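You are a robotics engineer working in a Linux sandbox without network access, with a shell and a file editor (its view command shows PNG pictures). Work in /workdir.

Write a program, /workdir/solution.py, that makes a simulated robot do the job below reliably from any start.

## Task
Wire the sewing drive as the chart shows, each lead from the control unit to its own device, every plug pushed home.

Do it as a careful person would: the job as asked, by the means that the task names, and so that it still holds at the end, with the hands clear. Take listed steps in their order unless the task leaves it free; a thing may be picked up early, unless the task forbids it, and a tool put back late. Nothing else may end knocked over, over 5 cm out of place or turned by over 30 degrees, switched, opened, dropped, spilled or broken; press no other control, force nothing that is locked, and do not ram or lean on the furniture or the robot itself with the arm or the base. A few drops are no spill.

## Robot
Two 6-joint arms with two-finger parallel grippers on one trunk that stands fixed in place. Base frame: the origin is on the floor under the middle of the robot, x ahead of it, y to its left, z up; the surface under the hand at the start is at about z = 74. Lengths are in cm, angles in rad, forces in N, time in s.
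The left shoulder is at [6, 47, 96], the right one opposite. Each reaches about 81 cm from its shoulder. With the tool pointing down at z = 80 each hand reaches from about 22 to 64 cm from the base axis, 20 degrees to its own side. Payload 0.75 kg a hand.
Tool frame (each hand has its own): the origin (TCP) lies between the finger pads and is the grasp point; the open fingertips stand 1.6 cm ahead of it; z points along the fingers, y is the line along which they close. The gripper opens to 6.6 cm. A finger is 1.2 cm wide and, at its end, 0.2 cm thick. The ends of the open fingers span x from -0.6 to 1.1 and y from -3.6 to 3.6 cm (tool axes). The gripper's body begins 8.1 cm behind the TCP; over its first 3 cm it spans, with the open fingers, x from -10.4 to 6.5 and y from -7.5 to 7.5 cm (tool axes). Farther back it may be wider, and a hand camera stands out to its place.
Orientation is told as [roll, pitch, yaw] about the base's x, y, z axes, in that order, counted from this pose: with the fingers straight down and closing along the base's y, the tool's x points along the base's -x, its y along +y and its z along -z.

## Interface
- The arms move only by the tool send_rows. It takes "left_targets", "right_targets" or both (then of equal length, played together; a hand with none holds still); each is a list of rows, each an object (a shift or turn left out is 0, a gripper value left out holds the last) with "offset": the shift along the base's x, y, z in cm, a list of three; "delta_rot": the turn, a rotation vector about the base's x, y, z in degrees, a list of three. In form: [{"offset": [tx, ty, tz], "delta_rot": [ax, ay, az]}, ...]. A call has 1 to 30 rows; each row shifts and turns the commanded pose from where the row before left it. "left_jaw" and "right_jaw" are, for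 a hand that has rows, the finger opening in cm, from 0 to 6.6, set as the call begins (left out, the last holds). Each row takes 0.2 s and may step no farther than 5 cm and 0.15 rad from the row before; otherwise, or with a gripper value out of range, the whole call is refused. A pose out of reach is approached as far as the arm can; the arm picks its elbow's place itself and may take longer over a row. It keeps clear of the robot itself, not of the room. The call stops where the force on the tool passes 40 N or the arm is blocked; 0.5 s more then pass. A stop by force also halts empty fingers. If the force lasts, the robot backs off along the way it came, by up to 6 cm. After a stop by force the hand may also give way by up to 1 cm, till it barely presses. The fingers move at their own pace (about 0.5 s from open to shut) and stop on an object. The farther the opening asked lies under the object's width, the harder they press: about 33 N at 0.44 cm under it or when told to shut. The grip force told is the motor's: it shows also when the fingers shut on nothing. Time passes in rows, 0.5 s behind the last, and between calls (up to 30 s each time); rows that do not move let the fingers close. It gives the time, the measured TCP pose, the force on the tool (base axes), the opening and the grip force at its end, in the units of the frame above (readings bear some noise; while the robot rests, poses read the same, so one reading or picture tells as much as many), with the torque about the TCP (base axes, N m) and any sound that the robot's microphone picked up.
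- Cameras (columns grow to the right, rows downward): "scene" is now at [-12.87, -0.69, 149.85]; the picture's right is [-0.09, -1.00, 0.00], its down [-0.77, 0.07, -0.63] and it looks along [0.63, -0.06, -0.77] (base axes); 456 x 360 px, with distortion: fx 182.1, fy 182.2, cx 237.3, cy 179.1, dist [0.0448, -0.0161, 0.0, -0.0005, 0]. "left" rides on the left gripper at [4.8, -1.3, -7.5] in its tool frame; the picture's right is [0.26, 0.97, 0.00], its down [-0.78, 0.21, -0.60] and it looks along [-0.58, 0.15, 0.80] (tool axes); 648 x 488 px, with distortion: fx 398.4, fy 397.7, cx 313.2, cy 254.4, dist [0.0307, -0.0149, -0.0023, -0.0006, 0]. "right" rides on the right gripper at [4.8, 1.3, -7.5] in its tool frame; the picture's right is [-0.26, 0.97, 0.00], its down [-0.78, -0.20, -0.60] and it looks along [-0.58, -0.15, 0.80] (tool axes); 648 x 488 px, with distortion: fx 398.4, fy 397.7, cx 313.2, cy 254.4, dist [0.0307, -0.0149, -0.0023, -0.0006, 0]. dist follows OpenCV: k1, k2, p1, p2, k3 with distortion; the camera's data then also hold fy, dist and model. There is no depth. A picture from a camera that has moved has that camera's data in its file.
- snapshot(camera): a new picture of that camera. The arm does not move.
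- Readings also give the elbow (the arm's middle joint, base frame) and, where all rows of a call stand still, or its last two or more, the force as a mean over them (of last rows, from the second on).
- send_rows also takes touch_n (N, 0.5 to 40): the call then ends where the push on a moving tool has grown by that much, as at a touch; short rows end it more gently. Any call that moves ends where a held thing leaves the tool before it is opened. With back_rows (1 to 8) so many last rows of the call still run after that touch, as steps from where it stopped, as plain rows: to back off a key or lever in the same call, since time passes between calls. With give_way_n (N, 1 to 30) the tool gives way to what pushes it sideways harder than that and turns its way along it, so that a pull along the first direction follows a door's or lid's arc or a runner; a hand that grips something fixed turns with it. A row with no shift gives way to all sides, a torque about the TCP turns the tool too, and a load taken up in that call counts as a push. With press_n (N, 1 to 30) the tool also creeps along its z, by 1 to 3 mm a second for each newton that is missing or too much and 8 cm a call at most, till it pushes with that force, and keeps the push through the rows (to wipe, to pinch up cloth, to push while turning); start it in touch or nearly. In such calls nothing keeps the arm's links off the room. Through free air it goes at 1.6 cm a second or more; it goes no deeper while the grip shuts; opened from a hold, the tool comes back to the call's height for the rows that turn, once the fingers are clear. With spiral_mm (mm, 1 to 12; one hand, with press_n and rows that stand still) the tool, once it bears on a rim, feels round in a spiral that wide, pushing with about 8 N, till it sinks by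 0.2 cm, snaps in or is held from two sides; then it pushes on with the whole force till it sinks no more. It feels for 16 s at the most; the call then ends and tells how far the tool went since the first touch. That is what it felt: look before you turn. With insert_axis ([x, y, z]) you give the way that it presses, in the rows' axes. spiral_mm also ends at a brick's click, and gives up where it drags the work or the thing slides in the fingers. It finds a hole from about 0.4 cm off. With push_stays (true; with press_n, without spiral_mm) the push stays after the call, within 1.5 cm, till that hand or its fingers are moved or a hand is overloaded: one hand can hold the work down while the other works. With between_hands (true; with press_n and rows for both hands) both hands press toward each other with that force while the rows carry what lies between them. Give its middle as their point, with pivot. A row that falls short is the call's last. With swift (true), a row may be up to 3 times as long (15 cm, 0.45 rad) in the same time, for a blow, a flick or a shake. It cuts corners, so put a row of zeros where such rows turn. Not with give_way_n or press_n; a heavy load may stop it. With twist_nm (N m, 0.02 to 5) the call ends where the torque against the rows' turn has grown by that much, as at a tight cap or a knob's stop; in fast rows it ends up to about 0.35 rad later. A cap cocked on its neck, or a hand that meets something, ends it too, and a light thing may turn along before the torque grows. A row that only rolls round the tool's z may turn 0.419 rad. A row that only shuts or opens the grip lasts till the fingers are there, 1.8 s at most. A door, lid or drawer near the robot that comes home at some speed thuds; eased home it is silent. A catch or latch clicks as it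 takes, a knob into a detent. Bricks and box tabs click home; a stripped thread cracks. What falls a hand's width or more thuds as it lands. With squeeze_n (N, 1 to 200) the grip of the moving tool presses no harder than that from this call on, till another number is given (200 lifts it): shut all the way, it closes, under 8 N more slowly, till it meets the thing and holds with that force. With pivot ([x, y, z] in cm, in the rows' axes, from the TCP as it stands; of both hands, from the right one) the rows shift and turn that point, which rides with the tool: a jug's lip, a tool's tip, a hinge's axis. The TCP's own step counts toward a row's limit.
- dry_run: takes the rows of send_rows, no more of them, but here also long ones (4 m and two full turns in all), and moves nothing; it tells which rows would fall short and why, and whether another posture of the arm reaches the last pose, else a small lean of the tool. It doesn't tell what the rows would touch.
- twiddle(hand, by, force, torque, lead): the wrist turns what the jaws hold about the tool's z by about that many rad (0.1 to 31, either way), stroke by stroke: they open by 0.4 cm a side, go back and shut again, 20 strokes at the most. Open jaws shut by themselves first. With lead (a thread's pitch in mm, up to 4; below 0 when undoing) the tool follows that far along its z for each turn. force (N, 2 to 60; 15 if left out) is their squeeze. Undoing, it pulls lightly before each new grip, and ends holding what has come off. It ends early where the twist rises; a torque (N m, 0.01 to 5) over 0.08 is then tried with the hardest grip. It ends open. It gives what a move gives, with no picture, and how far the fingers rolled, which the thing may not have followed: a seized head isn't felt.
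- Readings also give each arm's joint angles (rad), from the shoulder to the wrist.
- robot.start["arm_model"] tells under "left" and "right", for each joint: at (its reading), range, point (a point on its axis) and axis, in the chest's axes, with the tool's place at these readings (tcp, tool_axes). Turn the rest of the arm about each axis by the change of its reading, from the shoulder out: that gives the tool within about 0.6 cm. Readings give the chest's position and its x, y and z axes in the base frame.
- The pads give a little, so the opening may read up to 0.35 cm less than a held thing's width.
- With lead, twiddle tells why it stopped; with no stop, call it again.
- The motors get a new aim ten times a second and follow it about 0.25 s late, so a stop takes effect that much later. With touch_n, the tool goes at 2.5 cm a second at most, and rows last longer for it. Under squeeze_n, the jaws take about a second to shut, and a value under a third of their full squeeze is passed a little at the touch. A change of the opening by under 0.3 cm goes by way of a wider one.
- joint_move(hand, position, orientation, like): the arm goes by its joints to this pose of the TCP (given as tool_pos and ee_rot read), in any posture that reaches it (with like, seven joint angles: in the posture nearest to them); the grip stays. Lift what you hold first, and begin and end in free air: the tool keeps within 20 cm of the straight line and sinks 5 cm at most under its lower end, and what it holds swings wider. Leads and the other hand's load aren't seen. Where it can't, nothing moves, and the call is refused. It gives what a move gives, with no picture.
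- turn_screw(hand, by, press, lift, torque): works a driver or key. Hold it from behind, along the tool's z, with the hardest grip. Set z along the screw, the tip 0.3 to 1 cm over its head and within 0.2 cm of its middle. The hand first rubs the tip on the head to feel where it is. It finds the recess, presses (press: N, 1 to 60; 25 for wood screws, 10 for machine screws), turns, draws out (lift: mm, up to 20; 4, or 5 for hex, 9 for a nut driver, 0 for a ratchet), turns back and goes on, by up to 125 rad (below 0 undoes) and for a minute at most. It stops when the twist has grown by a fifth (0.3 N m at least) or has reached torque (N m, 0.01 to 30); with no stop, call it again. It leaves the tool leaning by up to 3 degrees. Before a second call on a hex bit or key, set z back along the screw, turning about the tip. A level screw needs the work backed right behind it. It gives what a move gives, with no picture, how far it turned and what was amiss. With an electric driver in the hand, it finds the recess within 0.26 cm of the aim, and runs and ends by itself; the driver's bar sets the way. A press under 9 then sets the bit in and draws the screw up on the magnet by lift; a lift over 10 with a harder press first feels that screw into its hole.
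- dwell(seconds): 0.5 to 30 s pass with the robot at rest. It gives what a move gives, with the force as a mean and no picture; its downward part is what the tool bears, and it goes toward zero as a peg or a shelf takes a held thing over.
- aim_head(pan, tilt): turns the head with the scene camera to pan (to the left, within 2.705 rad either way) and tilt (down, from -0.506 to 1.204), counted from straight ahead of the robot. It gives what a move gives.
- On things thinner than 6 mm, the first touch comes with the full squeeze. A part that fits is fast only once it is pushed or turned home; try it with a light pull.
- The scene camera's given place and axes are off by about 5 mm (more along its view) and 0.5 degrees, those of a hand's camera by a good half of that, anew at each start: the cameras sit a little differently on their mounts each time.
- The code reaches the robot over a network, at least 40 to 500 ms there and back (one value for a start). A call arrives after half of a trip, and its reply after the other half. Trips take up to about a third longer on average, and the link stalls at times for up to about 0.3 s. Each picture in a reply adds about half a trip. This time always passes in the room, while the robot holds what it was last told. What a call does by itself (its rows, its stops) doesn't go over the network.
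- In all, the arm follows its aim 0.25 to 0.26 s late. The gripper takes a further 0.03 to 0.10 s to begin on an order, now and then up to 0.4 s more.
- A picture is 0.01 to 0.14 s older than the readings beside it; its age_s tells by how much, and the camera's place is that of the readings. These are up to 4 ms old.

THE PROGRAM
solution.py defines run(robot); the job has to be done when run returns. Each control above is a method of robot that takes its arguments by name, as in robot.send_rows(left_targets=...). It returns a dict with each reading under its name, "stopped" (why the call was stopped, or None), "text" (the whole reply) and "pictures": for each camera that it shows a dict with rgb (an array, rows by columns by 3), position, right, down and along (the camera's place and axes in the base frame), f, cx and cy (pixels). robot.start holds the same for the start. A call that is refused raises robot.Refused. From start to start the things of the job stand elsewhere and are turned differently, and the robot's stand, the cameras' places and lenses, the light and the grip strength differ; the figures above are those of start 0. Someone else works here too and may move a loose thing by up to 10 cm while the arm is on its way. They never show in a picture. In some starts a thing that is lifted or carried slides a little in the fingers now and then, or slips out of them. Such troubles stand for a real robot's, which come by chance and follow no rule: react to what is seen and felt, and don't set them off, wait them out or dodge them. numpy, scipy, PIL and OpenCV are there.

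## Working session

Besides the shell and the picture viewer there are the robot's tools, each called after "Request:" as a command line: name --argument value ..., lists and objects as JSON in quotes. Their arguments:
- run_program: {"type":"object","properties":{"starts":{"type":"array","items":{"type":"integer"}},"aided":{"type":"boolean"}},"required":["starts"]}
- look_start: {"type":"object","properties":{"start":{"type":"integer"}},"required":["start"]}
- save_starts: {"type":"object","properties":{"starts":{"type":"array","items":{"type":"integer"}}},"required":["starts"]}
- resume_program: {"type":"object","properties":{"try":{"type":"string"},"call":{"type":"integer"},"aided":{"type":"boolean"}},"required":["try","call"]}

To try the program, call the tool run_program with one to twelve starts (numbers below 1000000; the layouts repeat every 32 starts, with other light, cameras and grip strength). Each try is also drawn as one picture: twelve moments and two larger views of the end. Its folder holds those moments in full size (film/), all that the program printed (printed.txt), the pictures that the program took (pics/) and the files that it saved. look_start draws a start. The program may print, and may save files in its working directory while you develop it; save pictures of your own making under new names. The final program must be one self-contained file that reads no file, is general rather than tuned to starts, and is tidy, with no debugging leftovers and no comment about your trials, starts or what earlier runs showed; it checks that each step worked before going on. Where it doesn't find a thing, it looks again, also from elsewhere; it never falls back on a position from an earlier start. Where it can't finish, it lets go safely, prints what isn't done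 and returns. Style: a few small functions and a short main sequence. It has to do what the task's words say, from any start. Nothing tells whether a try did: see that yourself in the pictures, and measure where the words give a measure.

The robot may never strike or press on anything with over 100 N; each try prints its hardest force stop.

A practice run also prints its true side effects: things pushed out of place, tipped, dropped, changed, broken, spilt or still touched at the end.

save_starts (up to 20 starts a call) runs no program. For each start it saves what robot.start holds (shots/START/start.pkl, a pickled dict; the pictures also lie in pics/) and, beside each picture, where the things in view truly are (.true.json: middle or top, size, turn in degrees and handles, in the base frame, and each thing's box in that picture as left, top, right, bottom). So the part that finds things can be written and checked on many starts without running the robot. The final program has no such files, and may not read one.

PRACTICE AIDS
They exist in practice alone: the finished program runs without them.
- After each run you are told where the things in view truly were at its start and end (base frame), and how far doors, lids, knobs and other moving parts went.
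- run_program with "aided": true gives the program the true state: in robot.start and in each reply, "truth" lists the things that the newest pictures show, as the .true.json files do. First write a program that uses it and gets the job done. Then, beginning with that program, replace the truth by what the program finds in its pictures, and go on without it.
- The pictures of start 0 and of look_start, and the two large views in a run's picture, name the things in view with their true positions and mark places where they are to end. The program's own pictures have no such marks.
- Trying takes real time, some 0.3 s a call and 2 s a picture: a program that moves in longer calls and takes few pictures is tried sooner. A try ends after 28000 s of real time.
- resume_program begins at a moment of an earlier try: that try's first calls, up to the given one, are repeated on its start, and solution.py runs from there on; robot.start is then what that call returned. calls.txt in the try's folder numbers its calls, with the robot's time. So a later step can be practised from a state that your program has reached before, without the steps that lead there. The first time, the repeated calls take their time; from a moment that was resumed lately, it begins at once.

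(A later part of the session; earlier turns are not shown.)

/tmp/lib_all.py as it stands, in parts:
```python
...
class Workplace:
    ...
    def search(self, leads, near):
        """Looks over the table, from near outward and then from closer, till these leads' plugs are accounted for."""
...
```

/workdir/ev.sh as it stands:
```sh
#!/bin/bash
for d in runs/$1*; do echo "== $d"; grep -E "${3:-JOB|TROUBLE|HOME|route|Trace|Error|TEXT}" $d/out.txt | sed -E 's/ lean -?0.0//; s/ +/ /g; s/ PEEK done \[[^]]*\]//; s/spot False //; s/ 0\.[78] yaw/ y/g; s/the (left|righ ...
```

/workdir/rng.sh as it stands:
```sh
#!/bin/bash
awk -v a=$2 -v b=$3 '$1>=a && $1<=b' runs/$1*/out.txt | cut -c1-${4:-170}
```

```bash
cd /workdir && cat > land.py <<'EOF'
import sys,re,glob,numpy as np
TIP={'y':3,'g':3,'w':.95,'r':.9,'b':1.3}
rows=[]
for d in sorted(glob.glob('/workdir/runs/%s*'%sys.argv[1])):
    prev=None
    for l in open(d+'/out.txt'):
        if ' JOB ' in l:
            c=l.split()[3][0];m=re.search(r'(?:landing|spot) \((\S+) (\S+) \S+ yaw (\S+)\)',l[l.index('landing'):] if 'landing' in l else l);spot=m and np.array(m.groups(),float);on=False;arm=l.split()[2][0]
        if ' hoist ' in l: hy=float(re.findall(r'yaw (-?\d+)',l)[-1])+180
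        pl=[np.array(p,float) for p in re.findall(c+r'\((\S+) (\S+) (\S+) y(\S+) t(\d+)\)',l)] if 'PEEK' in l and 'PEEK end' not in l else []
        if 'PEEK up' in l and len(pl)==2:
            lo,hi=sorted(pl,key=lambda p:p[2]);hang=(lo[2],lo[4])
        elif 'PEEK up' in l: hang=(np.nan,np.nan)
        if 'PEEK on' in l: on=True;first=min(pl,key=lambda p:p[2]) if pl else None
        if 'HOME' in l and on and first is not None and first[2]<5:
            on=False;h=np.radians(spot[2]);u=np.array([np.cos(h),np.sin(h)]);v=np.array([-u[1],u[0]])
            last=min(pl,key=lambda p:np.linalg.norm(p[:2]-first[:2]))
            e=[(p[:2]-spot[:2])@w+(1-TIP[c])/2*(w is u) for p in (first,last) for w in (u,v)]
            dy=[(p[3]-spot[2]+90)%180-90 for p in (first,last)]
            face=(hy-spot[2])%360
            if prev is None or np.abs(spot-prev).max()>3: print(d[-2:],l.split()[0],arm,c,'face %3d'%face,'hang z %.0f t%.0f'%hang,'on %5.1f %5.1f yaw %3d z %.1f | end %5.1f %5.1f yaw %3d z %.1f t%d'%(*e[:2],dy[0],first[2],*e[2:],dy[1],last[2],last[4]))
            prev=spot
EOF
python land.py 021 | sort -k6,6n
```

```text
10 178 r b face   1 hang z 6 t10 on  -2.2  -0.6 yaw  -2 z 0.7 | end  -2.2   1.5 yaw -12 z 0.7 t90
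t0 229 r b face   1 hang z 6 t16 on  -5.2  -2.5 yaw  21 z 0.7 | end  -5.4  -2.3 yaw  13 z 0.7 t90
t0 668 r g face   1 hang z 9 t10 on  -6.9   1.6 yaw  -1 z 0.7 | end  -7.2   3.2 yaw -20 z 0.7 t90
t0 75 r w face   1 hang z 6 t4 on  -9.9  -2.0 yaw  -2 z 0.7 | end  -9.9  -2.0 yaw  -2 z 0.7 t90
t6 363 r b face   1 hang z 6 t4 on  -5.3   1.0 yaw  -8 z 0.7 | end  -5.4   3.2 yaw  -5 z 0.7 t90
t7 769 r g face   1 hang z 7 t3 on  -2.6   2.3 yaw  -8 z 0.7 | end  -3.4   0.5 yaw -16 z 0.7 t90
t9 300 r b face   1 hang z 7 t15 on  -7.8   0.8 yaw -73 z 1.3 | end  -7.8   0.8 yaw -73 z 1.3 t94
t9 626 r b face   1 hang z 8 t36 on  -6.4  -0.7 yaw -84 z 1.7 | end  -6.5  -0.7 yaw -73 z 1.6 t68
t3 256 l y face  66 hang z 8 t5 on  -6.1  -1.5 yaw   7 z 0.7 | end  -6.3  -2.1 yaw   2 z 0.7 t90
t4 254 l y face  73 hang z 9 t27 on  -8.8  -5.6 yaw -44 z 0.8 | end  -8.8  -5.5 yaw -34 z 0.7 t90
t6 852 r w face  95 hang z 6 t24 on   0.9  -3.2 yaw -25 z 0.7 | end   2.1  -7.3 yaw  24 z 0.7 t90
t7 635 r w face  95 hang z 6 t3 on  -5.9  -1.9 yaw  24 z 1.0 | end  -5.7  -3.5 yaw   5 z 0.8 t90
t7 514 l y face  97 hang z 8 t10 on -10.9   0.3 yaw   5 z 0.7 | end -17.3  -3.5 yaw   4 z 0.7 t90
t6 722 r g face  99 hang z 7 t2 on  -1.3  -3.3 yaw   5 z 0.7 | end  -1.5  -4.5 yaw  13 z 0.7 t90
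t1 591 r w face 124 hang z 8 t25 on  -8.8  -3.3 yaw  23 z 0.7 | end  -9.5  -5.5 yaw -19 z 0.8 t90
t3 364 r w face 124 hang z 7 t2 on  -4.3  -2.6 yaw   0 z 0.8 | end  -4.4  -3.9 yaw   6 z 0.7 t90
t6 91 r w face 124 hang z 6 t3 on   1.3  -3.4 yaw -26 z 1.4 | end   1.3  -3.4 yaw -26 z 1.4 t61
t3 470 r g face 128 hang z 8 t9 on -10.1  -4.1 yaw  12 z 0.7 | end  -9.8  -4.7 yaw  24 z 0.7 t90
10 531 l r face 180 hang z 8 t15 on  -5.0  -3.0 yaw -21 z 1.0 | end  -5.5  -3.9 yaw -38 z 0.7 t90
t0 314 r r face 180 hang z 7 t11 on  -8.8  -3.0 yaw  -2 z 0.7 | end  -8.7   0.1 yaw  18 z 0.7 t90
t0 469 l r face 180 hang z 12 t32 on -14.8  -2.4 yaw -19 z 0.7 | end -15.4   0.6 yaw -32 z 1.0 t92
t1 185 l g face 180 hang z 8 t7 on  -3.6  -1.7 yaw -21 z 0.8 | end -30.7  -8.5 yaw  74 z 3.2 t90
t1 693 r b face 180 hang z 7 t13 on  -2.2  -1.8 yaw  26 z 0.7 | end  -3.7  -0.5 yaw -80 z 0.7 t90
t3 108 r b face 180 hang z 8 t16 on  -5.8   0.4 yaw -11 z 1.0 | end  -5.4  -1.4 yaw   5 z 0.7 t90
t4 350 r w face 180 hang z 5 t8 on  -6.0  -0.4 yaw  -8 z 0.8 | end  -6.7   0.0 yaw  27 z 0.7 t90
t4 434 l b face 180 hang z 6 t0 on   2.8   1.6 yaw  -9 z 1.5 | end   3.4   2.0 yaw -41 z 1.0 t85
t6 489 l r face 180 hang z 7 t9 on  -2.2   2.1 yaw   7 z 0.8 | end  -3.0   2.4 yaw -13 z 0.7 t90
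t7 267 r b face 180 hang z 9 t44 on -13.6   1.0 yaw -47 z 1.0 | end -14.0   0.8 yaw -47 z 1.2 t90
t7 82 l b face 180 hang z 5 t13 on   3.2  -3.3 yaw -10 z 1.0 | end   3.2  -3.3 yaw -10 z 1.0 t75
t0 867 l y face 236 hang z 8 t8 on -14.2   4.1 yaw -12 z 0.8 | end -14.8   4.6 yaw -14 z 0.7 t90
t4 545 l g face 257 hang z 7 t6 on  -4.0   6.1 yaw   2 z 0.7 | end  -4.2   6.7 yaw  -2 z 0.7 t90
10 325 l y face 265 hang z 15 t6 on -18.6   0.9 yaw -17 z 0.8 | end -19.1   0.5 yaw -44 z 0.7 t90
10 76 r w face 288 hang z 7 t8 on  -5.7   4.0 yaw  -4 z 0.7 | end -29.4  -7.3 yaw  78 z 3.2 t91
10 424 r g face 289 hang z 8 t3 on  -5.3   0.8 yaw  53 z 0.8 | end  -5.7  -0.3 yaw -27 z 0.8 t86
t1 91 l r face 359 hang z 7 t10 on  -2.6   0.1 yaw  16 z 1.1 | end  -2.6   0.1 yaw  16 z 1.1 t74
t4 125 l r face 359 hang z 8 t12 on  -7.4  -0.6 yaw  -2 z 0.7 | end  -8.1  -0.7 yaw  -1 z 0.7 t90
t6 597 l y face 359 hang z 9 t4 on  -8.2  -0.4 yaw  -7 z 0.8 | end  -8.0   0.1 yaw  34 z 1.0 t96
t9 498 r b face 359 hang z 8 t39 on -14.1   8.2 yaw  88 z 1.5 | end -13.7   8.3 yaw  38 z 1.6 t68
```

```bash
cd /workdir && for d in runs/021*; do echo "== ${d##*_}"; grep -E "TEXT.*limit" $d/out.txt | sed -E 's/ +TEXT//; s/\(the readings.*//; s/the force on the tool passed its limit at//; s/stopped in row//' | cut -c1-60 | tr '\n' ';'; echo; done; ./ev.sh 021_start1 170 "JOB|TROUBLE|HOME|route|home fit" | sed -n '1,40p'
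```

```text
== start0
134  1 (right hand):  40 N ;135  3 (right hand):  40 N ;136  2 (right hand):  40 N ;138  1 (right hand):  40 N ;386  3 (left hand):  40 N ;392  3 (left hand):  41 N ;393  3 (left hand):  40 N ;705  1 (right hand):  40 N ;709  1 (right hand):  50 N ;711  1 (right hand):  41 N ;712  2 (right hand):  40 N ;995 heard: pop |  6 (right hand):  40 N ;
== start1
323  1 (left hand):  40 N ;324  2 (left hand):  40 N ;325  2 (left hand):  40 N ;326  2 (left hand):  40 N ;378  1 (left hand):  40 N ;437  3 (left hand):  51 N ;438  3 (left hand):  46 N ;439  3 (left hand):  46 N ;771  4 (right hand):  40 N ;772  3 (right hand):  40 N ;773  3 (right hand):  40 N ;789  3 (right hand):  41 N ;
== start10

== start3

== start4
611  1 (right hand):  40 N ;612  2 (right hand):  40 N ;613  2 (right hand):  40 N ;614  2 (right hand):  40 N ;713  1 (right hand):  45 N ;714  3 (right hand):  46 N ;715  3 (right hand):  54 N ;716  2 (right hand):  47 N ;753  1 (right hand):  40 N ;756  1 (right hand):  40 N ;760  1 (right hand):  40 N ;
== start6
421  1 (right hand):  42 N ;945  1 (right hand):  40 N ;946  2 (right hand):  40 N ;
== start7
419  1 (left hand):  40 N ;420  2 (left hand):  40 N ;421  2 (left hand):  40 N ;422  2 (left hand):  40 N ;
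== start9
108  1 (right hand):  40 N ;109  2 (right hand):  40 N ;111  1 (right hand):  40 N ;113  1 (right hand):  40 N ;144  1 (right hand):  40 N ;147  1 (right hand):  40 N ;149  1 (right hand):  40 N ;153  1 (right hand):  40 N ;211  1 (right hand):  47 N ;212  3 (right hand):  48 N ;213  3 (right hand):  49 N ;214  3 (right hand):  51 N ;
== runs/021_start1
39 JOB left red cost 20.6 grasp 11.1 -0.10 pitch 20 back from (-10.9 -7.8 y 90) spot (-9.0 7.0 y 59) to None
53 JOB left red cost 10.3 grasp 8.6 -0.10 pitch 0 from (-9.1 6.5 y 80) spot (-12.0 -6.0 y -96) to 22.50
90 home fit red 22.50 0.85 [-0.12 -0.04 0. -1.28 0.65 0.42] vs truth [ 0.03 -0.04 0. ] pitch y 0.4
91 HOME red 22.50 r(-11.6 -3.4 1.1 y100 t74) r(-1.7 22.5 3.2 y0 t90)
94 JOB left red cost 7.4 grasp 7.4 0.35 pitch 20 crossed from (-11.4 -4.2 y -90) to 4.20
128 home fit red 4.20 0.81 [-0.14 -0.02 0.04 -0.2 0.05 -0.57] vs truth [-0.11 0.02 0.04] pitch 0.0 yaw 0.6
129 HOME red 4.20 r(-1.7 4.2 3.2 y-180 t90) r(-1.7 22.5 3.2 y0 t90)
133 JOB left green cost 18.9 grasp 7.3 -0.10 pitch 28 from (-10.6 43.5 y 70) spot (-17.0 22.0 y 106) to -4.20
184 home fit green -4.20 0.79 [-0.04 0.02 -0.03 -8.31 -1.12 -0.25] vs truth [ 0.06 0.02 -0.03] pitch -1.1 yaw -0.2
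185 HOME green -4.20 g(-0.6 -4.2 3.2 y0 t90)
192 JOB left green cost 11.3 grasp 2.7 -0.10 pitch 35 back from (-13.9 19.4 y 90) spot (-15.0 -5.0 y 150) to None
208 JOB right green cost 2.5 grasp 2.1 -0.10 pitch 20 crossed from (-16.9 -7.3 y -160) to -30.50
251 home fit green -30.50 0.76 [ 0.12 -0.08 -0.16 11.32 -1.79 -0.36] vs truth [ 0.12 -0.08 -0.18] pitch -2.8 yaw -0.5
252 HOME green -30.50 g(-0.6 -4.2 3.2 y0 t90) g(-0.5 -30.5 3.2 y0 t91)
258 JOB right yellow cost 22.3 grasp 12.4 -0.10 pitch 20 from (-5.8 -35.7 y -60) spot (-10.5 -1.0 y 59) to None
276 JOB left yellow cost 10.4 grasp 9.5 -0.10 pitch 0 from (-10.5 -0.7 y 90) spot (-12.0 42.0 y 95) to 8.40
468 TROUBLE the yellow plug does not come out of its socket
473 home fit yellow 8.40 0.67 [-1.19 0.09 -0.04 0.86 -1.41 -0.64] vs truth [ 0.01 0.08 -0.04] pitch -1.4 yaw 0.3
475 home fit yellow 8.40 0.91 [-1.2 0.02 -0.22 -7.98 -0.31 -0.46] vs truth [ 0. -0. -0.22] pitch -0.3 yaw 0.6
475 JOB left yellow cost 0.1 grasp 0.1 -0.10 pitch 20 from (-2.7 8.4 3.0 yaw 0) to 8.40
500 home fit yellow 8.40 0.95 [-0.08 0.04 -0.01 -1.94 -0.12 -0.86] vs truth [ 0.01 0.02 -0.01] pitch -0.1 yaw 0.1
501 HOME yellow 8.40 y(-0.6 8.4 3.2 y-1 t90) y(-11.5 35.1 0.7 y63 t90)
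505 JOB left yellow cost 4.1 grasp 3.6 0.35 pitch 20 from (-12.0 34.4 y 59) to 37.00
543 home fit yellow 37.00 0.82 [-0.06 0.03 -0.04 -6.3 -1.55 -0.37] vs truth [ 0.04 0.05 -0.05] pitch -2.6 yaw -1.3
544 HOME yellow 37.00 y(-0.6 8.4 3.2 y-1 t90) y(-0.6 37.0 3.2 y1 t91)
549 JOB right white cost 5.9 grasp 5.1 -0.95 pitch 20 from (-16.2 3.3 y 90) spot (-12.0 -40.0 y -95) to -8.40
590 home fit white -8.40 0.61 [-0.06 0.05 -0.01 0.53 -0.95 -1.38] vs truth [ 0.01 0.05 -0.01] pitch -0.9 yaw -0.4
591 HOME white -8.40 w(-1.6 -8.4 3.2 y-1 t90) w(-16.6 -30.0 0.8 y66 t90)
594 JOB right white cost 0.9 grasp 0.3 -0.10 pitch 10 from (-16.6 -30.0 y -109) to -39.50
625 home fit white -39.50 0.64 [-0.01 0.01 -0.13 -8.74 -0.33 0.35] vs truth [-0.12 -0.01 -0.13] pitch -0.3 yaw 0.6
626 HOME white -39.50 w(-1.6 -8.4 3.2 y0 t90) w(-1.6 -39.5 3.2 y-179 t90)
632 JOB left blue cost 26.3 grasp 8.5 0.90 pitch 0 back side from (-8.5 15.8 1.0 yaw -100) spot (-18.0 -5.0 y 180) to None
651 JOB right blue cost 6.8 grasp 2.1 -0.10 pitch 0 from (-18.0 -6.0 y -140) spot (-14.5 -40.0 y -105) to -20.00
692 home fit blue -20.00 0.80 [-0.08 0.06 -0.07 1.21 -0.74 0.09] vs truth [-0.03 0.06 0.02] pitch -2.7 yaw 0.1
693 HOME blue -20.00 b(-14.1 -36.4 0.7 y-5 t90) b(-1.4 -20.0 3.1 y0 t92)
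695 JOB right blue cost 6.6 grasp 2.9 0.35 pitch 35 from (-14.2 -36.4 y -10) to 0.00
731 home fit blue 0.00 0.90 [-0.24 -0.05 0.06 0.48 -0.4 0.78] vs truth [-0.09 0.05 0.06] pitch -1.4 yaw -0.2
735 home fit blue 0.00 0.85 [-0.14 -0.03 0. 0.22 0.15 0.98] vs truth [0.01 0.07 0. ] pitch -0.8 yaw -0.0
736 HOME blue 0.00 b(-1.5 -0.1 3.2 y1 t91) b(-1.4 -20.0 3.1 y0 t91)
```

```bash
cd /workdir && ./rng.sh 021_start1 286 500 150 | grep -v -E "ends|TEXT|look" | sed -E 's/ +/ /g; s/None False//; s/vs truth/T/' | awk '{ if ($2=="push"||$2=="pull") { if (NR%1==0) print } else print }' | cut -c1-112 | awk 'NR<=42 || /rim|hold|TROUBLE|stopped/' | head -90
```

```text
290 PEEK on [-8. 11. -5.] y(-3.9 12.0 29.3 y-6 t108) y(-12.6 36.3 0.8 y96 t81)
292 hold fit True 0.75 [ 0.05 -0.01 -0. 0.01 0.35 -0.36] T [0.09 0.05 0.08] pitch 4.6 yaw -2.1 1.42
295 hold fit False 0.73 [-0.06 -0. 0.04 -0.19 -0.64 0.29] T [0.01 0.01 0.1 ] pitch 2.3 yaw -1.9 1.42
302 at rim [-0.05 -0.05 -0.03 0.06 0.04 -0.06] room 0.51 [-10.9 11.1 1.3]
303 push 2.00 [-2.84 -0.04 0.08 0. -0.25 0.05] [-14.5 12. 3.2] 
304 push 2.00 [-2.81 -0.09 0.04 0.16 0.05 0.1 ] [-17.6 13.9 5.7] 
305 push 3.67 [-2.82 -0.1 0.05 0.27 0.17 0.09] [-19.5 13.4 4.4] 
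306 push 6.17 [-1.98 0.04 0.06 -0.42 -1.17 -0.58] [-6.1 0.5 0.5] 
307 push 3.17 [-1.65 -0.03 0.06 -0.15 -1.04 -0.42] [-16. 11.1 1.6] 
308 push 2.00 [-1.28 0.01 0.05 -0.16 -0.98 -0.37] [-15. 12.2 2.3] 
309 push 2.00 [-1.2 -0.02 0.02 -0. -0.63 -0.22] [-18.3 14.1 4.8] 
310 push 2.46 [-1.13 -0.05 -0.04 0.11 -0.45 -0.11] [-19.6 13.9 4.9] 
311 push 3.32 [-1.1 -0.08 -0.04 0.23 -0.33 0.28] [-20.8 14.7 5.1] 
312 push 4.90 [-1.09 -0.07 -0.04 0.4 -0.27 0.17] [-19. 11.8 3. ] 
313 push 7.20 [-0.98 -0.06 -0.04 0.51 -0.32 0.11] [-20.2 11.3 3.2] 
314 push 6.94 [-0.97 -0.07 -0.05 0.51 -0.32 0.17] [-18.4 9.8 3.8] 
315 push 9.19 [-0.53 -0.03 -0.05 0.23 -1.25 -0.1 ] [-21.7 10.4 2.2] 
316 push 6.19 [-0.27 -0.04 -0.03 0.35 -1.36 0.01] [-22.6 14.2 2.5] 
317 push 3.19 [-0.24 -0.06 -0.01 0.61 -0.83 0.04] [-21.5 15.4 4.4] 
318 push 5.02 [-0.25 -0.04 0.02 0.65 -0.54 -0.25] [-24.5 16.2 3.6] 
319 push 7.52 [-0.23 -0.01 0.02 0.75 -0.54 -0.42] [-25.4 15.4 4.2] 
320 push 9.53 [-0.21 -0.01 0.02 0.75 -0.54 -0.42] [-23.1 10.3 5.5] 
321 push 11.53 [-0.2 -0. 0.02 0.81 -0.66 -0.53] [-30.5 15.6 6.9] 
322 push 13.73 [-0.16 0.03 0.01 1.05 -0.89 -0.52] [-28.9 11.3 7.9] 
323 push 15.38 [-0.17 -0.04 0.01 1.16 -0.83 -0.64] [ 2.4 -2.5 3.2] stopped False
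324 push 12.38 [-0.18 -0.01 0.04 1.66 -0.65 -0.81] [ 7.5 -7.6 3.9] stopped False
325 push 9.38 [-0.18 -0.02 0.04 1.83 -0.59 -0.93] [ 3.8 -4.1 3.9] stopped False
326 push 6.38 [-0.19 -0.01 0.05 2.05 -0.42 -1.05] [ 1.5 -0.6 3.6] stopped False
328 hold fit True 0.68 [-0.02 -0.01 0.05 -0.12 -0.68 -0.06] T [-0.03 0.06 0.06] pitch 1.0 yaw -1.4 1.42
329 pull 2.00 [-0.27 -0.03 0.11 1.82 -1.08 -1.01] [ 15.6 -12.5 -7.1] 
330 pull 3.57 [-0.28 -0.05 0.1 1.64 -0.96 -0.9 ] [ 16.2 -11.8 -6.8] 
331 pull 6.03 [-0.29 -0.1 0.14 1.29 -0.62 -0.86] [ 5.1 3. -6.9] 
332 pull 8.13 [-0.31 -0.12 0.15 1. -0.45 -0.64] [14.7 -5.9 -8.5] 
333 pull 10.07 [-0.36 -0.1 0.15 0.6 -0.11 -0.25] [17.8 -4.6 -7.1] 
334 pull 11.43 [-0.38 -0.1 0.15 0.6 0.01 -0.02] [22.8 -8.6 -8.7] 
335 pull 13.37 [-0.56 -0.12 0.12 0.3 0.75 0.53] [22.8 -8.5 -7. ] 
336 pull 11.29 [-0.88 -0.12 0.04 0.24 1.32 0.81] [ 23.3 -10.7 -4.1] 
337 pull 8.29 [-0.9 -0.12 0.04 0.13 1.2 0.82] [ 23.6 -12.8 -7.4] 
338 pull 10.37 [-1.5 -0.18 -0.04 0.32 1.49 1.23] [16.6 -7.1 -3.7] 
339 pull 7.37 [-1.8 -0.22 -0.01 0.56 1.73 1.5 ] [ 19.1 -10.6 -6.3] 
340 pull 4.37 [-2.11 -0.18 -0.02 0.47 1.43 1.65] [ 16.5 -11.9 -5.9] 
341 pull 2.00 [-2.2 -0.22 0.1 0.29 0.79 1.73] [ 15.2 -12.1 -5.5] 
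352 hold fit False 0.79 [ 0.06 -0.01 -0.01 -0.01 0.31 0.08] T [-0.01 -0. 0.1 ] pitch 2.7 yaw -0.2 1.37
359 at rim [ 0.01 0. -0. -0.15 -0.03 -0.16] room 0.50 [-8. 9.4 2.3]
378 push 11.57 [-0.26 -0.06 -0.04 0.88 -0.26 -0.65] [ 2. -2.5 2.6] stopped False
389 hold fit False 0.81 [-0.01 0.01 -0. 0.11 -0.71 -0.08] T [-0.05 0.01 0.02] pitch -1.7 yaw -0.1 1.36
396 hold fit False 0.83 [ 0.02 0.01 -0.01 0.1 -0.78 0.56] T [-0.03 0.01 -0.08] pitch -1.9 yaw -0.7 1.36
403 at rim [-0.02 0.07 -0.05 -0.04 -0.13 -0.4 ] room 0.50 [-3.2 3.4 2.6]
436 push 23.79 [-0.16 0.02 -0.13 1.43 -2.5 -0.27] [ 3.2 -3.3 3.6] stopped False
437 push 20.79 [-0.17 0.02 -0.11 1.6 -2.44 -0.33] [-0.5 -2.8 3.1] stopped False
438 push 17.79 [-0.14 0.01 -0.14 1.6 -2.56 -0.33] [-12.4 6.6 5.7] stopped False
439 push 14.79 [-0.17 0. -0.11 1.82 -2.38 -0.45] [ 6.7 -6. 3.9] stopped False
441 hold fit True 0.82 [-0.02 0.01 -0.04 0.21 0.57 -0.5 ] T [0.03 0.06 0.03] pitch -0.9 yaw 0.0 1.36
468 TROUBLE the yellow plug does not come out of its socket
483 hold fit True 0.74 [ 0. -0.01 0.07 -0.32 -2.14 0.84] T [ 0.06 0.06 -0.03] pitch -3.1 yaw -0.5 1.39
290 hold fit True 0.61 [ 0.06 0.04 0.07 -0.36 2.99 -0.42] T [ 1.6 0.54 -0.06] pitch -0.6 yaw -37.0 1.39
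293 hold fit True 0.64 [-0.02 -0.02 0. -0.24 0.78 0.1 ] T [ 1.79 0.29 -0.03] pitch -0.1 yaw -20.4 1.39
300 at rim [ 0.03 0.02 -0. 0.07 0. -0.05] room 0.44 [-7.2 11. 4.4]
341 hold fit False 0.85 [ 0.02 0.03 0.04 -0.1 -0.54 -0.43] T [0.08 0.01 0.08] pitch 1.1 yaw 0.3 1.35
344 hold fit False 0.92 [-0.02 0. 0. -0.24 -0.62 -0.11] T [ 0.07 -0. 0.05] pitch 0.5 yaw -0.4 1.35
351 at rim [-0.02 0.01 -0.02 -0.07 -0.08 0.3 ] room 0.59 [-8. 5.4 3.6]
392 hold fit True 0.71 [ 0.02 -0.01 -0.02 -0.05 -0.91 0.55] T [ 0.04 -0.06 -0.08] pitch -1.8 yaw 4.1 1.36
395 hold fit False 0.83 [-0.01 -0.02 0. -0.2 0.33 -0.46] T [ 0.04 0.01 -0.09] pitch 0.3 yaw 1.6 1.36
402 at rim [ 0.03 0.01 -0.02 -0.21 -0.19 0.06] room 0.47 [-7.6 -4.4 5.1]
435 hold fit True 0.78 [ 0.03 -0.02 0.02 0.27 1.73 -0.17] T [ 0.09 0.05 -0.01] pitch 2.3 yaw -1.0 1.39
438 hold fit True 0.87 [-0.01 0.01 0.01 0.21 0.11 0.31] T [0.09 0.02 0.05] pitch 2.5 yaw -1.4 1.39
445 at rim [-0.1 0.09 -0.05 0.25 -0.01 -0.09] room 0.41 [-9.4 -9.6 3.8]
```

```bash
cd /workdir && for d in runs/021*; do echo "== ${d##*_}"; awk '/JOB/{ if (j!="") print j, "pushes",n,"stops",s, "pulls",p, r; j=$1" "$3" "$4" a"$9" p"$11" to "$NF; n=0;s=0;p=0;r=""} / push /{n++} / pull /{p++} /TEXT.*limit/{s++} /HOME/{r="HOME"} END{print j,"pushes",n,"stops",s,"pulls",p,r}' $d/out.txt | awk '$8>0 || $9>0' | awk '($9>22 || $11>0 || $13>0 || $5=="p0")' ; done
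```

```text
== start0
100 right white a-0.10 p10 to -8.40 pushes 26 stops 4 pulls 9 HOME
190 right blue a-0.10 p0 to -20.00 pushes 8 stops 0 pulls 0 HOME
374 left red a-0.10 p20 to 22.50 pushes 0 stops 3 pulls 0 
395 left red a-0.55 p40 to 4.20 pushes 15 stops 0 pulls 9 HOME
477 left red a-0.10 p0 to 22.50 pushes 0 stops 0 pulls 0 
505 left red a-0.55 p40 to 4.20 pushes 9 stops 0 pulls 7 HOME
561 left red a-0.10 p0 to 22.50 pushes 9 stops 0 pulls 0 HOME
618 right green a-0.10 p0 to -30.50 pushes 18 stops 0 pulls 0 HOME
670 right green a-0.10 p0 to -4.20 pushes 23 stops 4 pulls 17 
959 right blue a-0.10 p0 to -20.00 pushes 9 stops 1 pulls 0 HOME
== start1
53 left red a-0.10 p0 to 22.50 pushes 7 stops 0 pulls 0 HOME
276 left yellow a-0.10 p0 to 8.40 pushes 88 stops 8 pulls 47 
632 left blue a0.90 p0 to None pushes 0 stops 0 pulls 0 
651 right blue a-0.10 p0 to -20.00 pushes 10 stops 0 pulls 0 HOME
752 right green a-0.10 p28 to -4.20 pushes 13 stops 4 pulls 13 
798 left green a-0.55 p35 to -4.20 pushes 34 stops 0 pulls 10 HOME
== start10
240 left yellow a-0.10 p0 to 37.00 pushes 0 stops 0 pulls 0 
== start3
== start4
256 left yellow a-0.10 p20 to 8.40 pushes 23 stops 0 pulls 0 HOME
566 right green a-0.10 p0 to -30.50 pushes 93 stops 11 pulls 40 
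== start6
109 right white a-0.55 p10 to -39.50 pushes 41 stops 0 pulls 18 
414 right yellow a-0.10 p20 to None pushes 0 stops 1 pulls 0 
549 left yellow a-0.95 p0 to 37.00 pushes 18 stops 0 pulls 0 HOME
805 right white a-0.10 p28 to -8.40 pushes 8 stops 0 pulls 4 HOME
903 right white a-0.10 p28 to -8.40 pushes 12 stops 2 pulls 7 
1127 right white a-0.55 p20 to -8.40 pushes 7 stops 0 pulls 8 HOME
1181 right white a-0.10 p0 to None pushes 0 stops 0 pulls 0 
1246 right white a-0.55 p20 to -8.40 pushes 9 stops 0 pulls 5 HOME
== start7
138 right blue a-0.10 p0 to -20.00 pushes 0 stops 0 pulls 0 
194 right blue a-0.10 p0 to -20.00 pushes 0 stops 0 pulls 0 
205 right blue a-0.55 p40 to 0.00 pushes 15 stops 0 pulls 8 HOME
275 right blue a-0.10 p0 to None pushes 0 stops 0 pulls 0 
289 right blue a0.90 p0 to None pushes 0 stops 0 pulls 0 
376 left yellow a-0.10 p0 to 37.00 pushes 21 stops 4 pulls 26 
461 left yellow a-0.10 p0 to 37.00 pushes 22 stops 0 pulls 0 HOME
== start9
69 right blue a-0.10 p0 to -20.00 pushes 72 stops 12 pulls 27 
262 right blue a-0.10 p0 to -20.00 pushes 8 stops 0 pulls 0 HOME
304 right blue a-0.10 p0 to None pushes 0 stops 0 pulls 0 
333 right blue a-0.10 p0 to -20.00 pushes 7 stops 0 pulls 6 HOME
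437 right blue a-0.95 p0 to 0.00 pushes 0 stops 0 pulls 0 
451 right blue a-0.10 p0 to -20.00 pushes 8 stops 0 pulls 4 HOME
549 right blue a-0.10 p0 to 0.00 pushes 0 stops 0 pulls 0 
579 right blue a-0.10 p0 to -20.00 pushes 8 stops 0 pulls 6 HOME
699 right blue a-0.10 p0 to -20.00 pushes 7 stops 0 pulls 8 HOME
753 right blue a-0.95 p0 to 0.00 pushes 0 stops 0 pulls 0 
761 right blue a-0.10 p0 to -20.00 pushes 7 stops 0 pulls 7 HOME
863 right blue a-0.10 p0 to -20.00 pushes 8 stops 0 pulls 7 HOME
934 right blue a-0.10 p0 to -20.00 pushes 9 stops 0 pulls 6 HOME
986 right blue a-0.10 p0 to -20.00 pushes 8 stops 0 pulls 3 HOME
1036 right blue a-0.10 p0 to None pushes 0 stops 0 pulls 0 
1050 right blue a-0.10 p0 to 0.00 pushes 0 stops 0 pulls 0 
1079 right blue a-0.10 p0 to -20.00 pushes 8 stops 0 pulls 5 HOME
1129 right blue a-0.10 p0 to -20.00 pushes 9 stops 0 pulls 7 HOME
1209 right blue a-0.10 p0 to -20.00 pushes 8 stops 0 pulls 7 HOME
1261 right blue a-0.10 p0 to -20.00 pushes 8 stops 0 pulls 7 HOME
```

```bash
cd /workdir && f(){ ./rng.sh $1 $2 $3 150 | grep -v -E "ends|TEXT|look|plugs \[" | sed -E 's/ +/ /g; s/None False//; s/vs truth/T/' | cut -c1-120; }; f 021_start0 100 140 | grep -v "push [2-5]\."; echo; f 021_start1 737 775 | grep -v "push [2-5]\."
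```

```text
100 CHECKPOINT cpu 28
100 JOB right white cost 0.3 grasp 0.3 -0.10 pitch 10 lean -0.0 from (-8.5 -3.4 0.8 yaw 80) spot False to -8.40
102 hover fit 0.87 [-0.08 -0.2 0.02 0.18 0.29 -0.62] T [0.02 0.03 0.07] pitch -0.1 yaw 0.6
106 down [-0.22 -0.18 -0.17 -0.68 0.27 0.15]
107 width 1.35
109 hold fit True 0.60 [ 0.03 0.04 -0.04 -0.24 -1.01 0.39] T [ 0. -0.04 -0.01] pitch -1.7 yaw 0.3 1.35
112 hold fit True 0.80 [ 0.01 0.01 -0.01 -0.11 -0.66 0.13] T [-0. -0.01 -0.03] pitch -2.5 yaw -0.1 1.35
119 at rim [-0.07 -0.02 0.04 0.04 -0.09 0.04] room 0.61 [-9.3 -8.8 3.1]
126 push 7.60 [-0.23 0.03 0.11 -0.62 -0.01 -0.15] [-18.8 -10.4 3.3] 
128 push 6.09 [-0.01 0.03 0.07 -0.49 -0.23 -0.14] [-20.6 -11.8 3.7] 
130 push 7.56 [ 0.02 0.02 0.07 -0.78 -0.03 0.05] [-21. -9.6 5.3] 
131 push 9.72 [ 0.03 0.03 0.07 -0.78 -0.03 -0.06] [-29.3 -13.6 5.4] 
132 push 11.97 [ 0.03 0. 0.07 -0.88 -0.1 0.21] [-33.2 -16.6 5.4] 
133 push 14.44 [ 0.04 0.03 0.04 -0.77 -0.14 0.16] [-30.7 -10.4 7. ] 
134 push 16.64 [ 0.02 0.07 -0. -1. -0.11 0.3 ] [3.3 2.7 1.8] stopped False
135 push 13.64 [ 0.02 0.07 -0.01 -1.6 0.36 0.35] [4.7 3.6 2.5] stopped False
136 push 10.64 [ 0.04 0.08 -0.01 -1.84 0.63 0.22] [2.6 4. 3. ] stopped False
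137 push 7.64 [ 0.06 0.07 0.01 -1.87 0.98 0.06] [-31. -18.9 2.9] 
138 push 9.61 [ 0.04 0.08 -0.01 -1.93 1.04 0. ] [3.2 2.7 2.8] stopped False
140 hold fit True 0.71 [-0.04 -0.01 0.01 0.09 -1.15 -0.89] T [-0.01 -0.05 -0.04] pitch -1.4 yaw -0.1 1.35

740 home fit white -39.50 0.66 [ 0.01 0.01 -0.08 -5.62 -0.26 1.12] T [-0.13 -0.01 -0.08] pitch -0.2 yaw -0.1
742 home fit green -30.50 0.85 [ 0.13 0.02 -0.13 -6.83 -1.44 0.7 ] T [ 0.13 0.02 -0.13] pitch -1.4 yaw 0.8
744 home fit blue -20.00 0.78 [-0.06 0. -0.05 -1.75 -1.3 -0.6 ] T [-0.01 0. 0.05] pitch -2.3 yaw -0.6
746 home fit white -8.40 0.79 [-0.12 0.01 -0.03 -1.24 0.35 -0.17] T [-0.04 0.01 -0.03] pitch 0.3 yaw -0.2
748 home fit white -8.40 0.84 [-0.06 -0. -0.02 2.43 0.28 -0.17] T [ 0.01 -0. -0.02] pitch 0.3 yaw -0.2
748 home fit green -4.20 0.57 [ -0.03 0.2 -0.59 -13.88 0.98 0.62] T [ 0.07 0.2 -0.59] pitch 1.1 yaw 0.5
752 home fit green -4.20 0.71 [-0.11 -0. -0.02 2.3 0.44 0.72] T [-0.01 -0. -0.02] pitch 0.4 yaw 0.7
752 CHECKPOINT cpu 136
752 JOB right green cost 1.8 grasp 0.1 -0.10 pitch 28 lean -0.0 from (-1.6 -4.2 3.2 yaw 0) spot False to -4.20
754 hover fit 0.78 [ 0.04 0.03 -0.01 -5.75 -2.33 -0.51] T [ 0.03 0.03 -0.03] pitch -1.9 yaw 0.3
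758 down [ 0.03 -0.03 -0.05 -0.04 -0.35 -0.02]
759 width 1.42
760 hold fit False 0.73 [-0.14 0.01 0.25 -0.09 -0.42 0.3 ] T [-0.12 0.09 0.1 ] pitch -0.4 yaw -0.4 1.42
764 push 6.18 [-0.05 0.12 0.03 -0.17 0.06 -0.02] [-7.5 1.2 2.6] 
765 push 7.69 [-0.04 0.1 0.04 -0.49 0.07 0.15] [-19.8 -14. 1.9] 
766 push 10.13 [-0.03 0.13 0.03 -0.48 -0.05 0.1 ] [-16.6 -5.1 3.4] 
767 push 12.36 [-0.01 0.14 -0. -0.48 -0.05 0.1 ] [-21.6 -7.6 3.5] 
768 push 14.36 [-0. 0.15 -0.01 -0.48 -0.16 0.05] [-23.9 -6.3 4.6] 
769 push 16.60 [ 0.01 0.16 -0.02 -0.48 -0.22 0.05] [-23.2 -5.2 3.6] 
770 push 18.85 [-0.01 0.1 0.03 -0.74 -0.55 0.21] [-5. -9. 1.1] stopped False
771 push 15.85 [ 0.03 0.15 0.01 -1.44 -0.45 -0.37] [ 6.7 12. 2.5] stopped False
772 push 12.85 [ 0.03 0.16 0.02 -1.79 -0.29 -0.69] [4.2 6. 2.5] stopped False
773 push 9.85 [ 0.03 0.16 0.02 -2.26 0.04 -0.84] [1.4 5.8 2.2] stopped False
775 hold fit False 0.79 [-0.03 -0.05 -0.01 -0.27 -0.79 -0.36] T [-0. 0.02 0.06] pitch 0.1 yaw 0.3 1.36
```

```bash
cd /workdir && ./rng.sh 021_start0 120 175 130 | grep -E "push|pull|heard|HOME|rim" | sed -E 's/ +/ /g; s/None False//; s/\[([^ ]+ ?[^ ]+) [^]]*\]/[\1]/' | cut -c1-70 | tr '\n' '|' | cut -c1-2600; echo; grep -h -o -E "heard: [a-z, ]*" runs/021*/out.txt | sort | uniq -c
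```

```text
120 push 2.00 [-0.75 0.03] [-13.8 -9.2 3.7] |121 push 2.00 [-0.58 0.05] [-16.1 -12.3 6.8] |122 push 2.00 [-0.55 0.05] [-18.1 -12.1 6.4] |123 push 3.75 [-0.44 0.04] [-20. -13.1 6.8] |124 push 3.59 [-0.41 0.04] [-20.8 -13.6 7.3] |125 push 5.38 [-0.4 0.04] [-16.8 -9.5 6.2] |126 push 7.60 [-0.23 0.03] [-18.8 -10.4 3.3] |127 push 5.95 [-0.14 0.05] [-17.5 -10. 4.3] |128 push 6.09 [-0.01 0.03] [-20.6 -11.8 3.7] |129 push 5.31 [ 0. 0.03 0.07 -0.6 -0.24 -0.16] [-18.8 -8.7] |130 push 7.56 [ 0.02 0.02 0.07 -0.78 -0.03 0.05] [-21. -9.6] |131 push 9.72 [ 0.03 0.03 0.07 -0.78 -0.03 -0.06] [-29.3 -13.6] |132 push 11.97 [ 0.03 0. 0.07 -0.88 -0.1 0.21] [-33.2 -16.6] |133 push 14.44 [ 0.04 0.03 0.04 -0.77 -0.14 0.16] [-30.7 -10.4] |134 push 16.64 [ 0.02 0.07 -0. -1. -0.11 0.3 ] [3.3 2.7] stopped False|135 push 13.64 [ 0.02 0.07 -0.01 -1.6 0.36 0.35] [4.7 3.6] stopped Fal|136 push 10.64 [ 0.04 0.08 -0.01 -1.84 0.63 0.22] [2.6 4.] stopped Fal|137 push 7.64 [ 0.06 0.07 0.01 -1.87 0.98 0.06] [-31. -18.9] |138 push 9.61 [ 0.04 0.08 -0.01 -1.93 1.04 0. ] [3.2 2.7] stopped Fals|141 pull 2.00 [-0.03 0.09] [12.6 7.8 -6.9] |142 pull 4.25 [-0.04 0.1] [ 8. 3.1 -8.5] |143 pull 6.41 [-0.04 0.1] [ 9.3 2.4 -7.9] |144 pull 8.77 [-0.13 0.08] [ 9. 1.3 -7.6] |145 pull 9.10 [-0.18 0.09] [15.1 4.7 -9.4] |146 pull 10.47 [-0.31 0.11] [16. 3.7 -7.5] |147 pull 9.59 [-0.35 0.11] [13.8 3.5 -8.9] |148 TEXT heard: pop|148 pull 11.03 [-0.99 0.2] [11.8 5.2 -5.4] |149 pull 8.03 [-2.73 1.73] [11.6 10.6 -5.3] |161 at rim [ 0.03 0.04 0.03 -0.05 0.05 0.14] room 0.59 [-10. -8.8]|162 push 2.00 [-0.72 0.02] [-14.8 -10.6 4.7] |163 push 2.00 [-0.56 0.04] [-17.3 -12.3 5.9] |164 push 2.00 [-0.51 0.04] [-18.9 -13.2 7.8] |165 push 3.32 [-0.48 0.05] [-17.4 -12.2 5.4] |166 push 5.08 [-0.43 0.04] [-17.4 -8.2 6.5] |167 push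 6.30 [-0.38 0.04] [-22.1 -12.3 4.1] |168 push 7.56 [-0.13 -0.] [-20.1 -9.4 3.2] None True|173 HOME white -8.40 PEEK done [-0. -0.] w(-1.6 -39.5 3.2 y0 t90) w(-1|

     28 heard: pop
      1 heard: pop 
      2 heard: thud 
      2 heard: thud, thud
```

```bash
cd /workdir && f(){ sed -E 's/ +/ /g; s/None False//; s/vs truth/T/; s/ lean -?0.0//; s/spot False//' | cut -c1-150; }; for d in runs/021*; do awk -v d=${d##*_} '/JOB/{j=$0} /hold fit/{h=$0} /TROUBLE.*(awkward|not seen)/{print d, j; print "    ",h; print "    ",$0}' $d/out.txt; done | f; grep -h -B3 "TROUBLE.*other way" runs/021*/out.txt | grep -E "hover|ends|TROUBLE" | f
```

```text
start0 81 JOB right white cost 3.4 grasp 3.2 -0.95 pitch 20 crossed from (-11.1 -15.3 0.8 yaw 100)  to -8.40
 92 hold fit True 0.22 [ 0.77 0. 0.58 -0.06 1.74 0.01] T [-0.35 -0.43 0.47] pitch 3.7 yaw -12.2 1.40
 92 TROUBLE the white plug is not seen between the fingers as it should be
start0 354 JOB left red cost 11.5 grasp 11.5 0.35 pitch 10 crossed from (-16.9 7.4 0.7 yaw 170)  to 22.50
 367 hold fit True 0.60 [-0.53 0.09 0.39 -0.09 11.76 -1.3 ] T [-0.1 0.03 0.05] pitch 2.9 yaw -1.9 1.89
 367 TROUBLE the red plug sits too awkwardly in the fingers
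start0 670 JOB right green cost 3.6 grasp 3.4 -0.10 pitch 0 from (-14.8 -11.5 0.8 yaw 80)  to -4.20
 714 hold fit False 0.72 [-0.03 -0.03 -0.02 -0.14 -0.67 -0.78] T [ 1.95 0.04 -0.15] pitch -0.2 yaw 1.3 1.37
 733 TROUBLE the green plug sits too awkwardly in the fingers
start10 240 JOB left yellow cost 10.3 grasp 8.4 -0.10 pitch 0 crossed from (-14.5 1.8 0.8 yaw 59) spot (-12.0 10.0 0.8 yaw -96) to 37.00
 257 hold fit False 0.80 [ -0.55 -0.01 0.61 -0.25 -16.61 1.12] T [ 1.71 -0.77 0.13] pitch -5.5 yaw 41.9 1.43
 257 TROUBLE the yellow plug sits too awkwardly in the fingers
start4 566 JOB right green cost 1.3 grasp 1.0 -0.10 pitch 0 from (-16.0 -14.4 0.8 yaw -109)  to -30.50
 762 hold fit False 0.76 [ -0.34 -0. 0.17 0.08 -16.2 -0.27] T [ 0.74 0.82 -0.46] pitch -24.1 yaw -48.4 1.39
 765 TROUBLE the green plug sits too awkwardly in the fingers
start6 903 JOB right white cost 0.9 grasp 0.1 -0.10 pitch 28 from (-1.5 -8.4 3.2 yaw 0) spot (-12.0 -40.0 0.8 yaw -95) to -8.40
 953 hold fit False 0.59 [-0.04 0.01 -0. 0.21 0.6 -0.46] T [ 0.05 -0.03 0.04] pitch 3.8 yaw 0.4 1.37
 956 TROUBLE the white plug sits too awkwardly in the fingers
start6 1347 JOB right blue cost 7.4 grasp 7.4 -0.95 pitch 10 crossed from (-9.9 -11.4 0.7 yaw -40)  to -20.00
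 1357 hold fit False 0.23 [ 0.27 -0.06 0.05 0.04 5.03 -0.38] T [ 0.69 -0.06 0.04] pitch 1.7 yaw 11.4 1.96
 1357 TROUBLE the blue plug is not seen between the fingers as it should be
start7 376 JOB left yellow cost 1.7 grasp 1.6 -0.10 pitch 0 from (-8.4 0.9 0.8 yaw 80) spot (-12.0 14.0 0.8 yaw -97) to 37.00
 424 hold fit False 0.66 [-0.02 0. 0.06 0.21 -1.44 0.15] T [-2.1 -3.81 -0.01] pitch -0.5 yaw 2.2 1.33
 452 TROUBLE the yellow plug sits too awkwardly in the fingers
start7 566 JOB right white cost 5.2 grasp 4.3 -0.10 pitch 35 from (-11.1 6.0 0.8 yaw 90) spot (-12.0 -42.0 0.8 yaw -95) to -8.40
 584 hold fit False 0.88 [-0.01 0.04 -0.06 -0.05 -0.65 -0.3 ] T [ 0.57 3.96 -0.1 ] pitch -1.0 yaw -2.0 1.37
 584 TROUBLE the white plug is not seen between the fingers as it should be
start9 69 JOB right blue cost 17.4 grasp 17.3 -0.10 pitch 0 from (-16.3 10.4 0.7 yaw -130) spot (-14.5 4.0 0.7 yaw 102) to -20.00
 250 hold fit False 0.94 [-0.01 0. 0.01 0.37 -0.63 0.06] T [-0.02 -0.03 0.01] pitch -1.3 yaw -0.1 1.89
 253 TROUBLE the blue plug sits too awkwardly in the fingers
260 hover fit 0.86 [ 0.08 0.03 -0.05 -0.84 0.14 0.33] T [0.02 0.03 0. ] pitch -0.8 yaw 3.3
260 ends 0.00 0.48
260 TROUBLE the yellow plug points the other way
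268 hover fit 0.80 [ 0. -0.08 0.07 0.7 0.17 0.18] T [0.1 0.04 0.07] pitch 0.1 yaw -3.5
268 ends 0.00 1.00
268 TROUBLE the yellow plug points the other way
367 hover fit 0.83 [-0.05 -0.05 0.01 0.89 0.33 -3.95] T [ 0.07 -0.08 0.01] pitch 0.9 yaw -0.0
367 ends 0.00 1.00
367 TROUBLE the blue plug points the other way
799 hover fit 0.37 [ 0.37 -0.04 0.63 6.38 3.57 -3.47] T [-0.36 -0.26 -1.82] pitch 3.8 yaw -10.2
799 ends 0.04 0.76
799 TROUBLE the white plug points the other way
```

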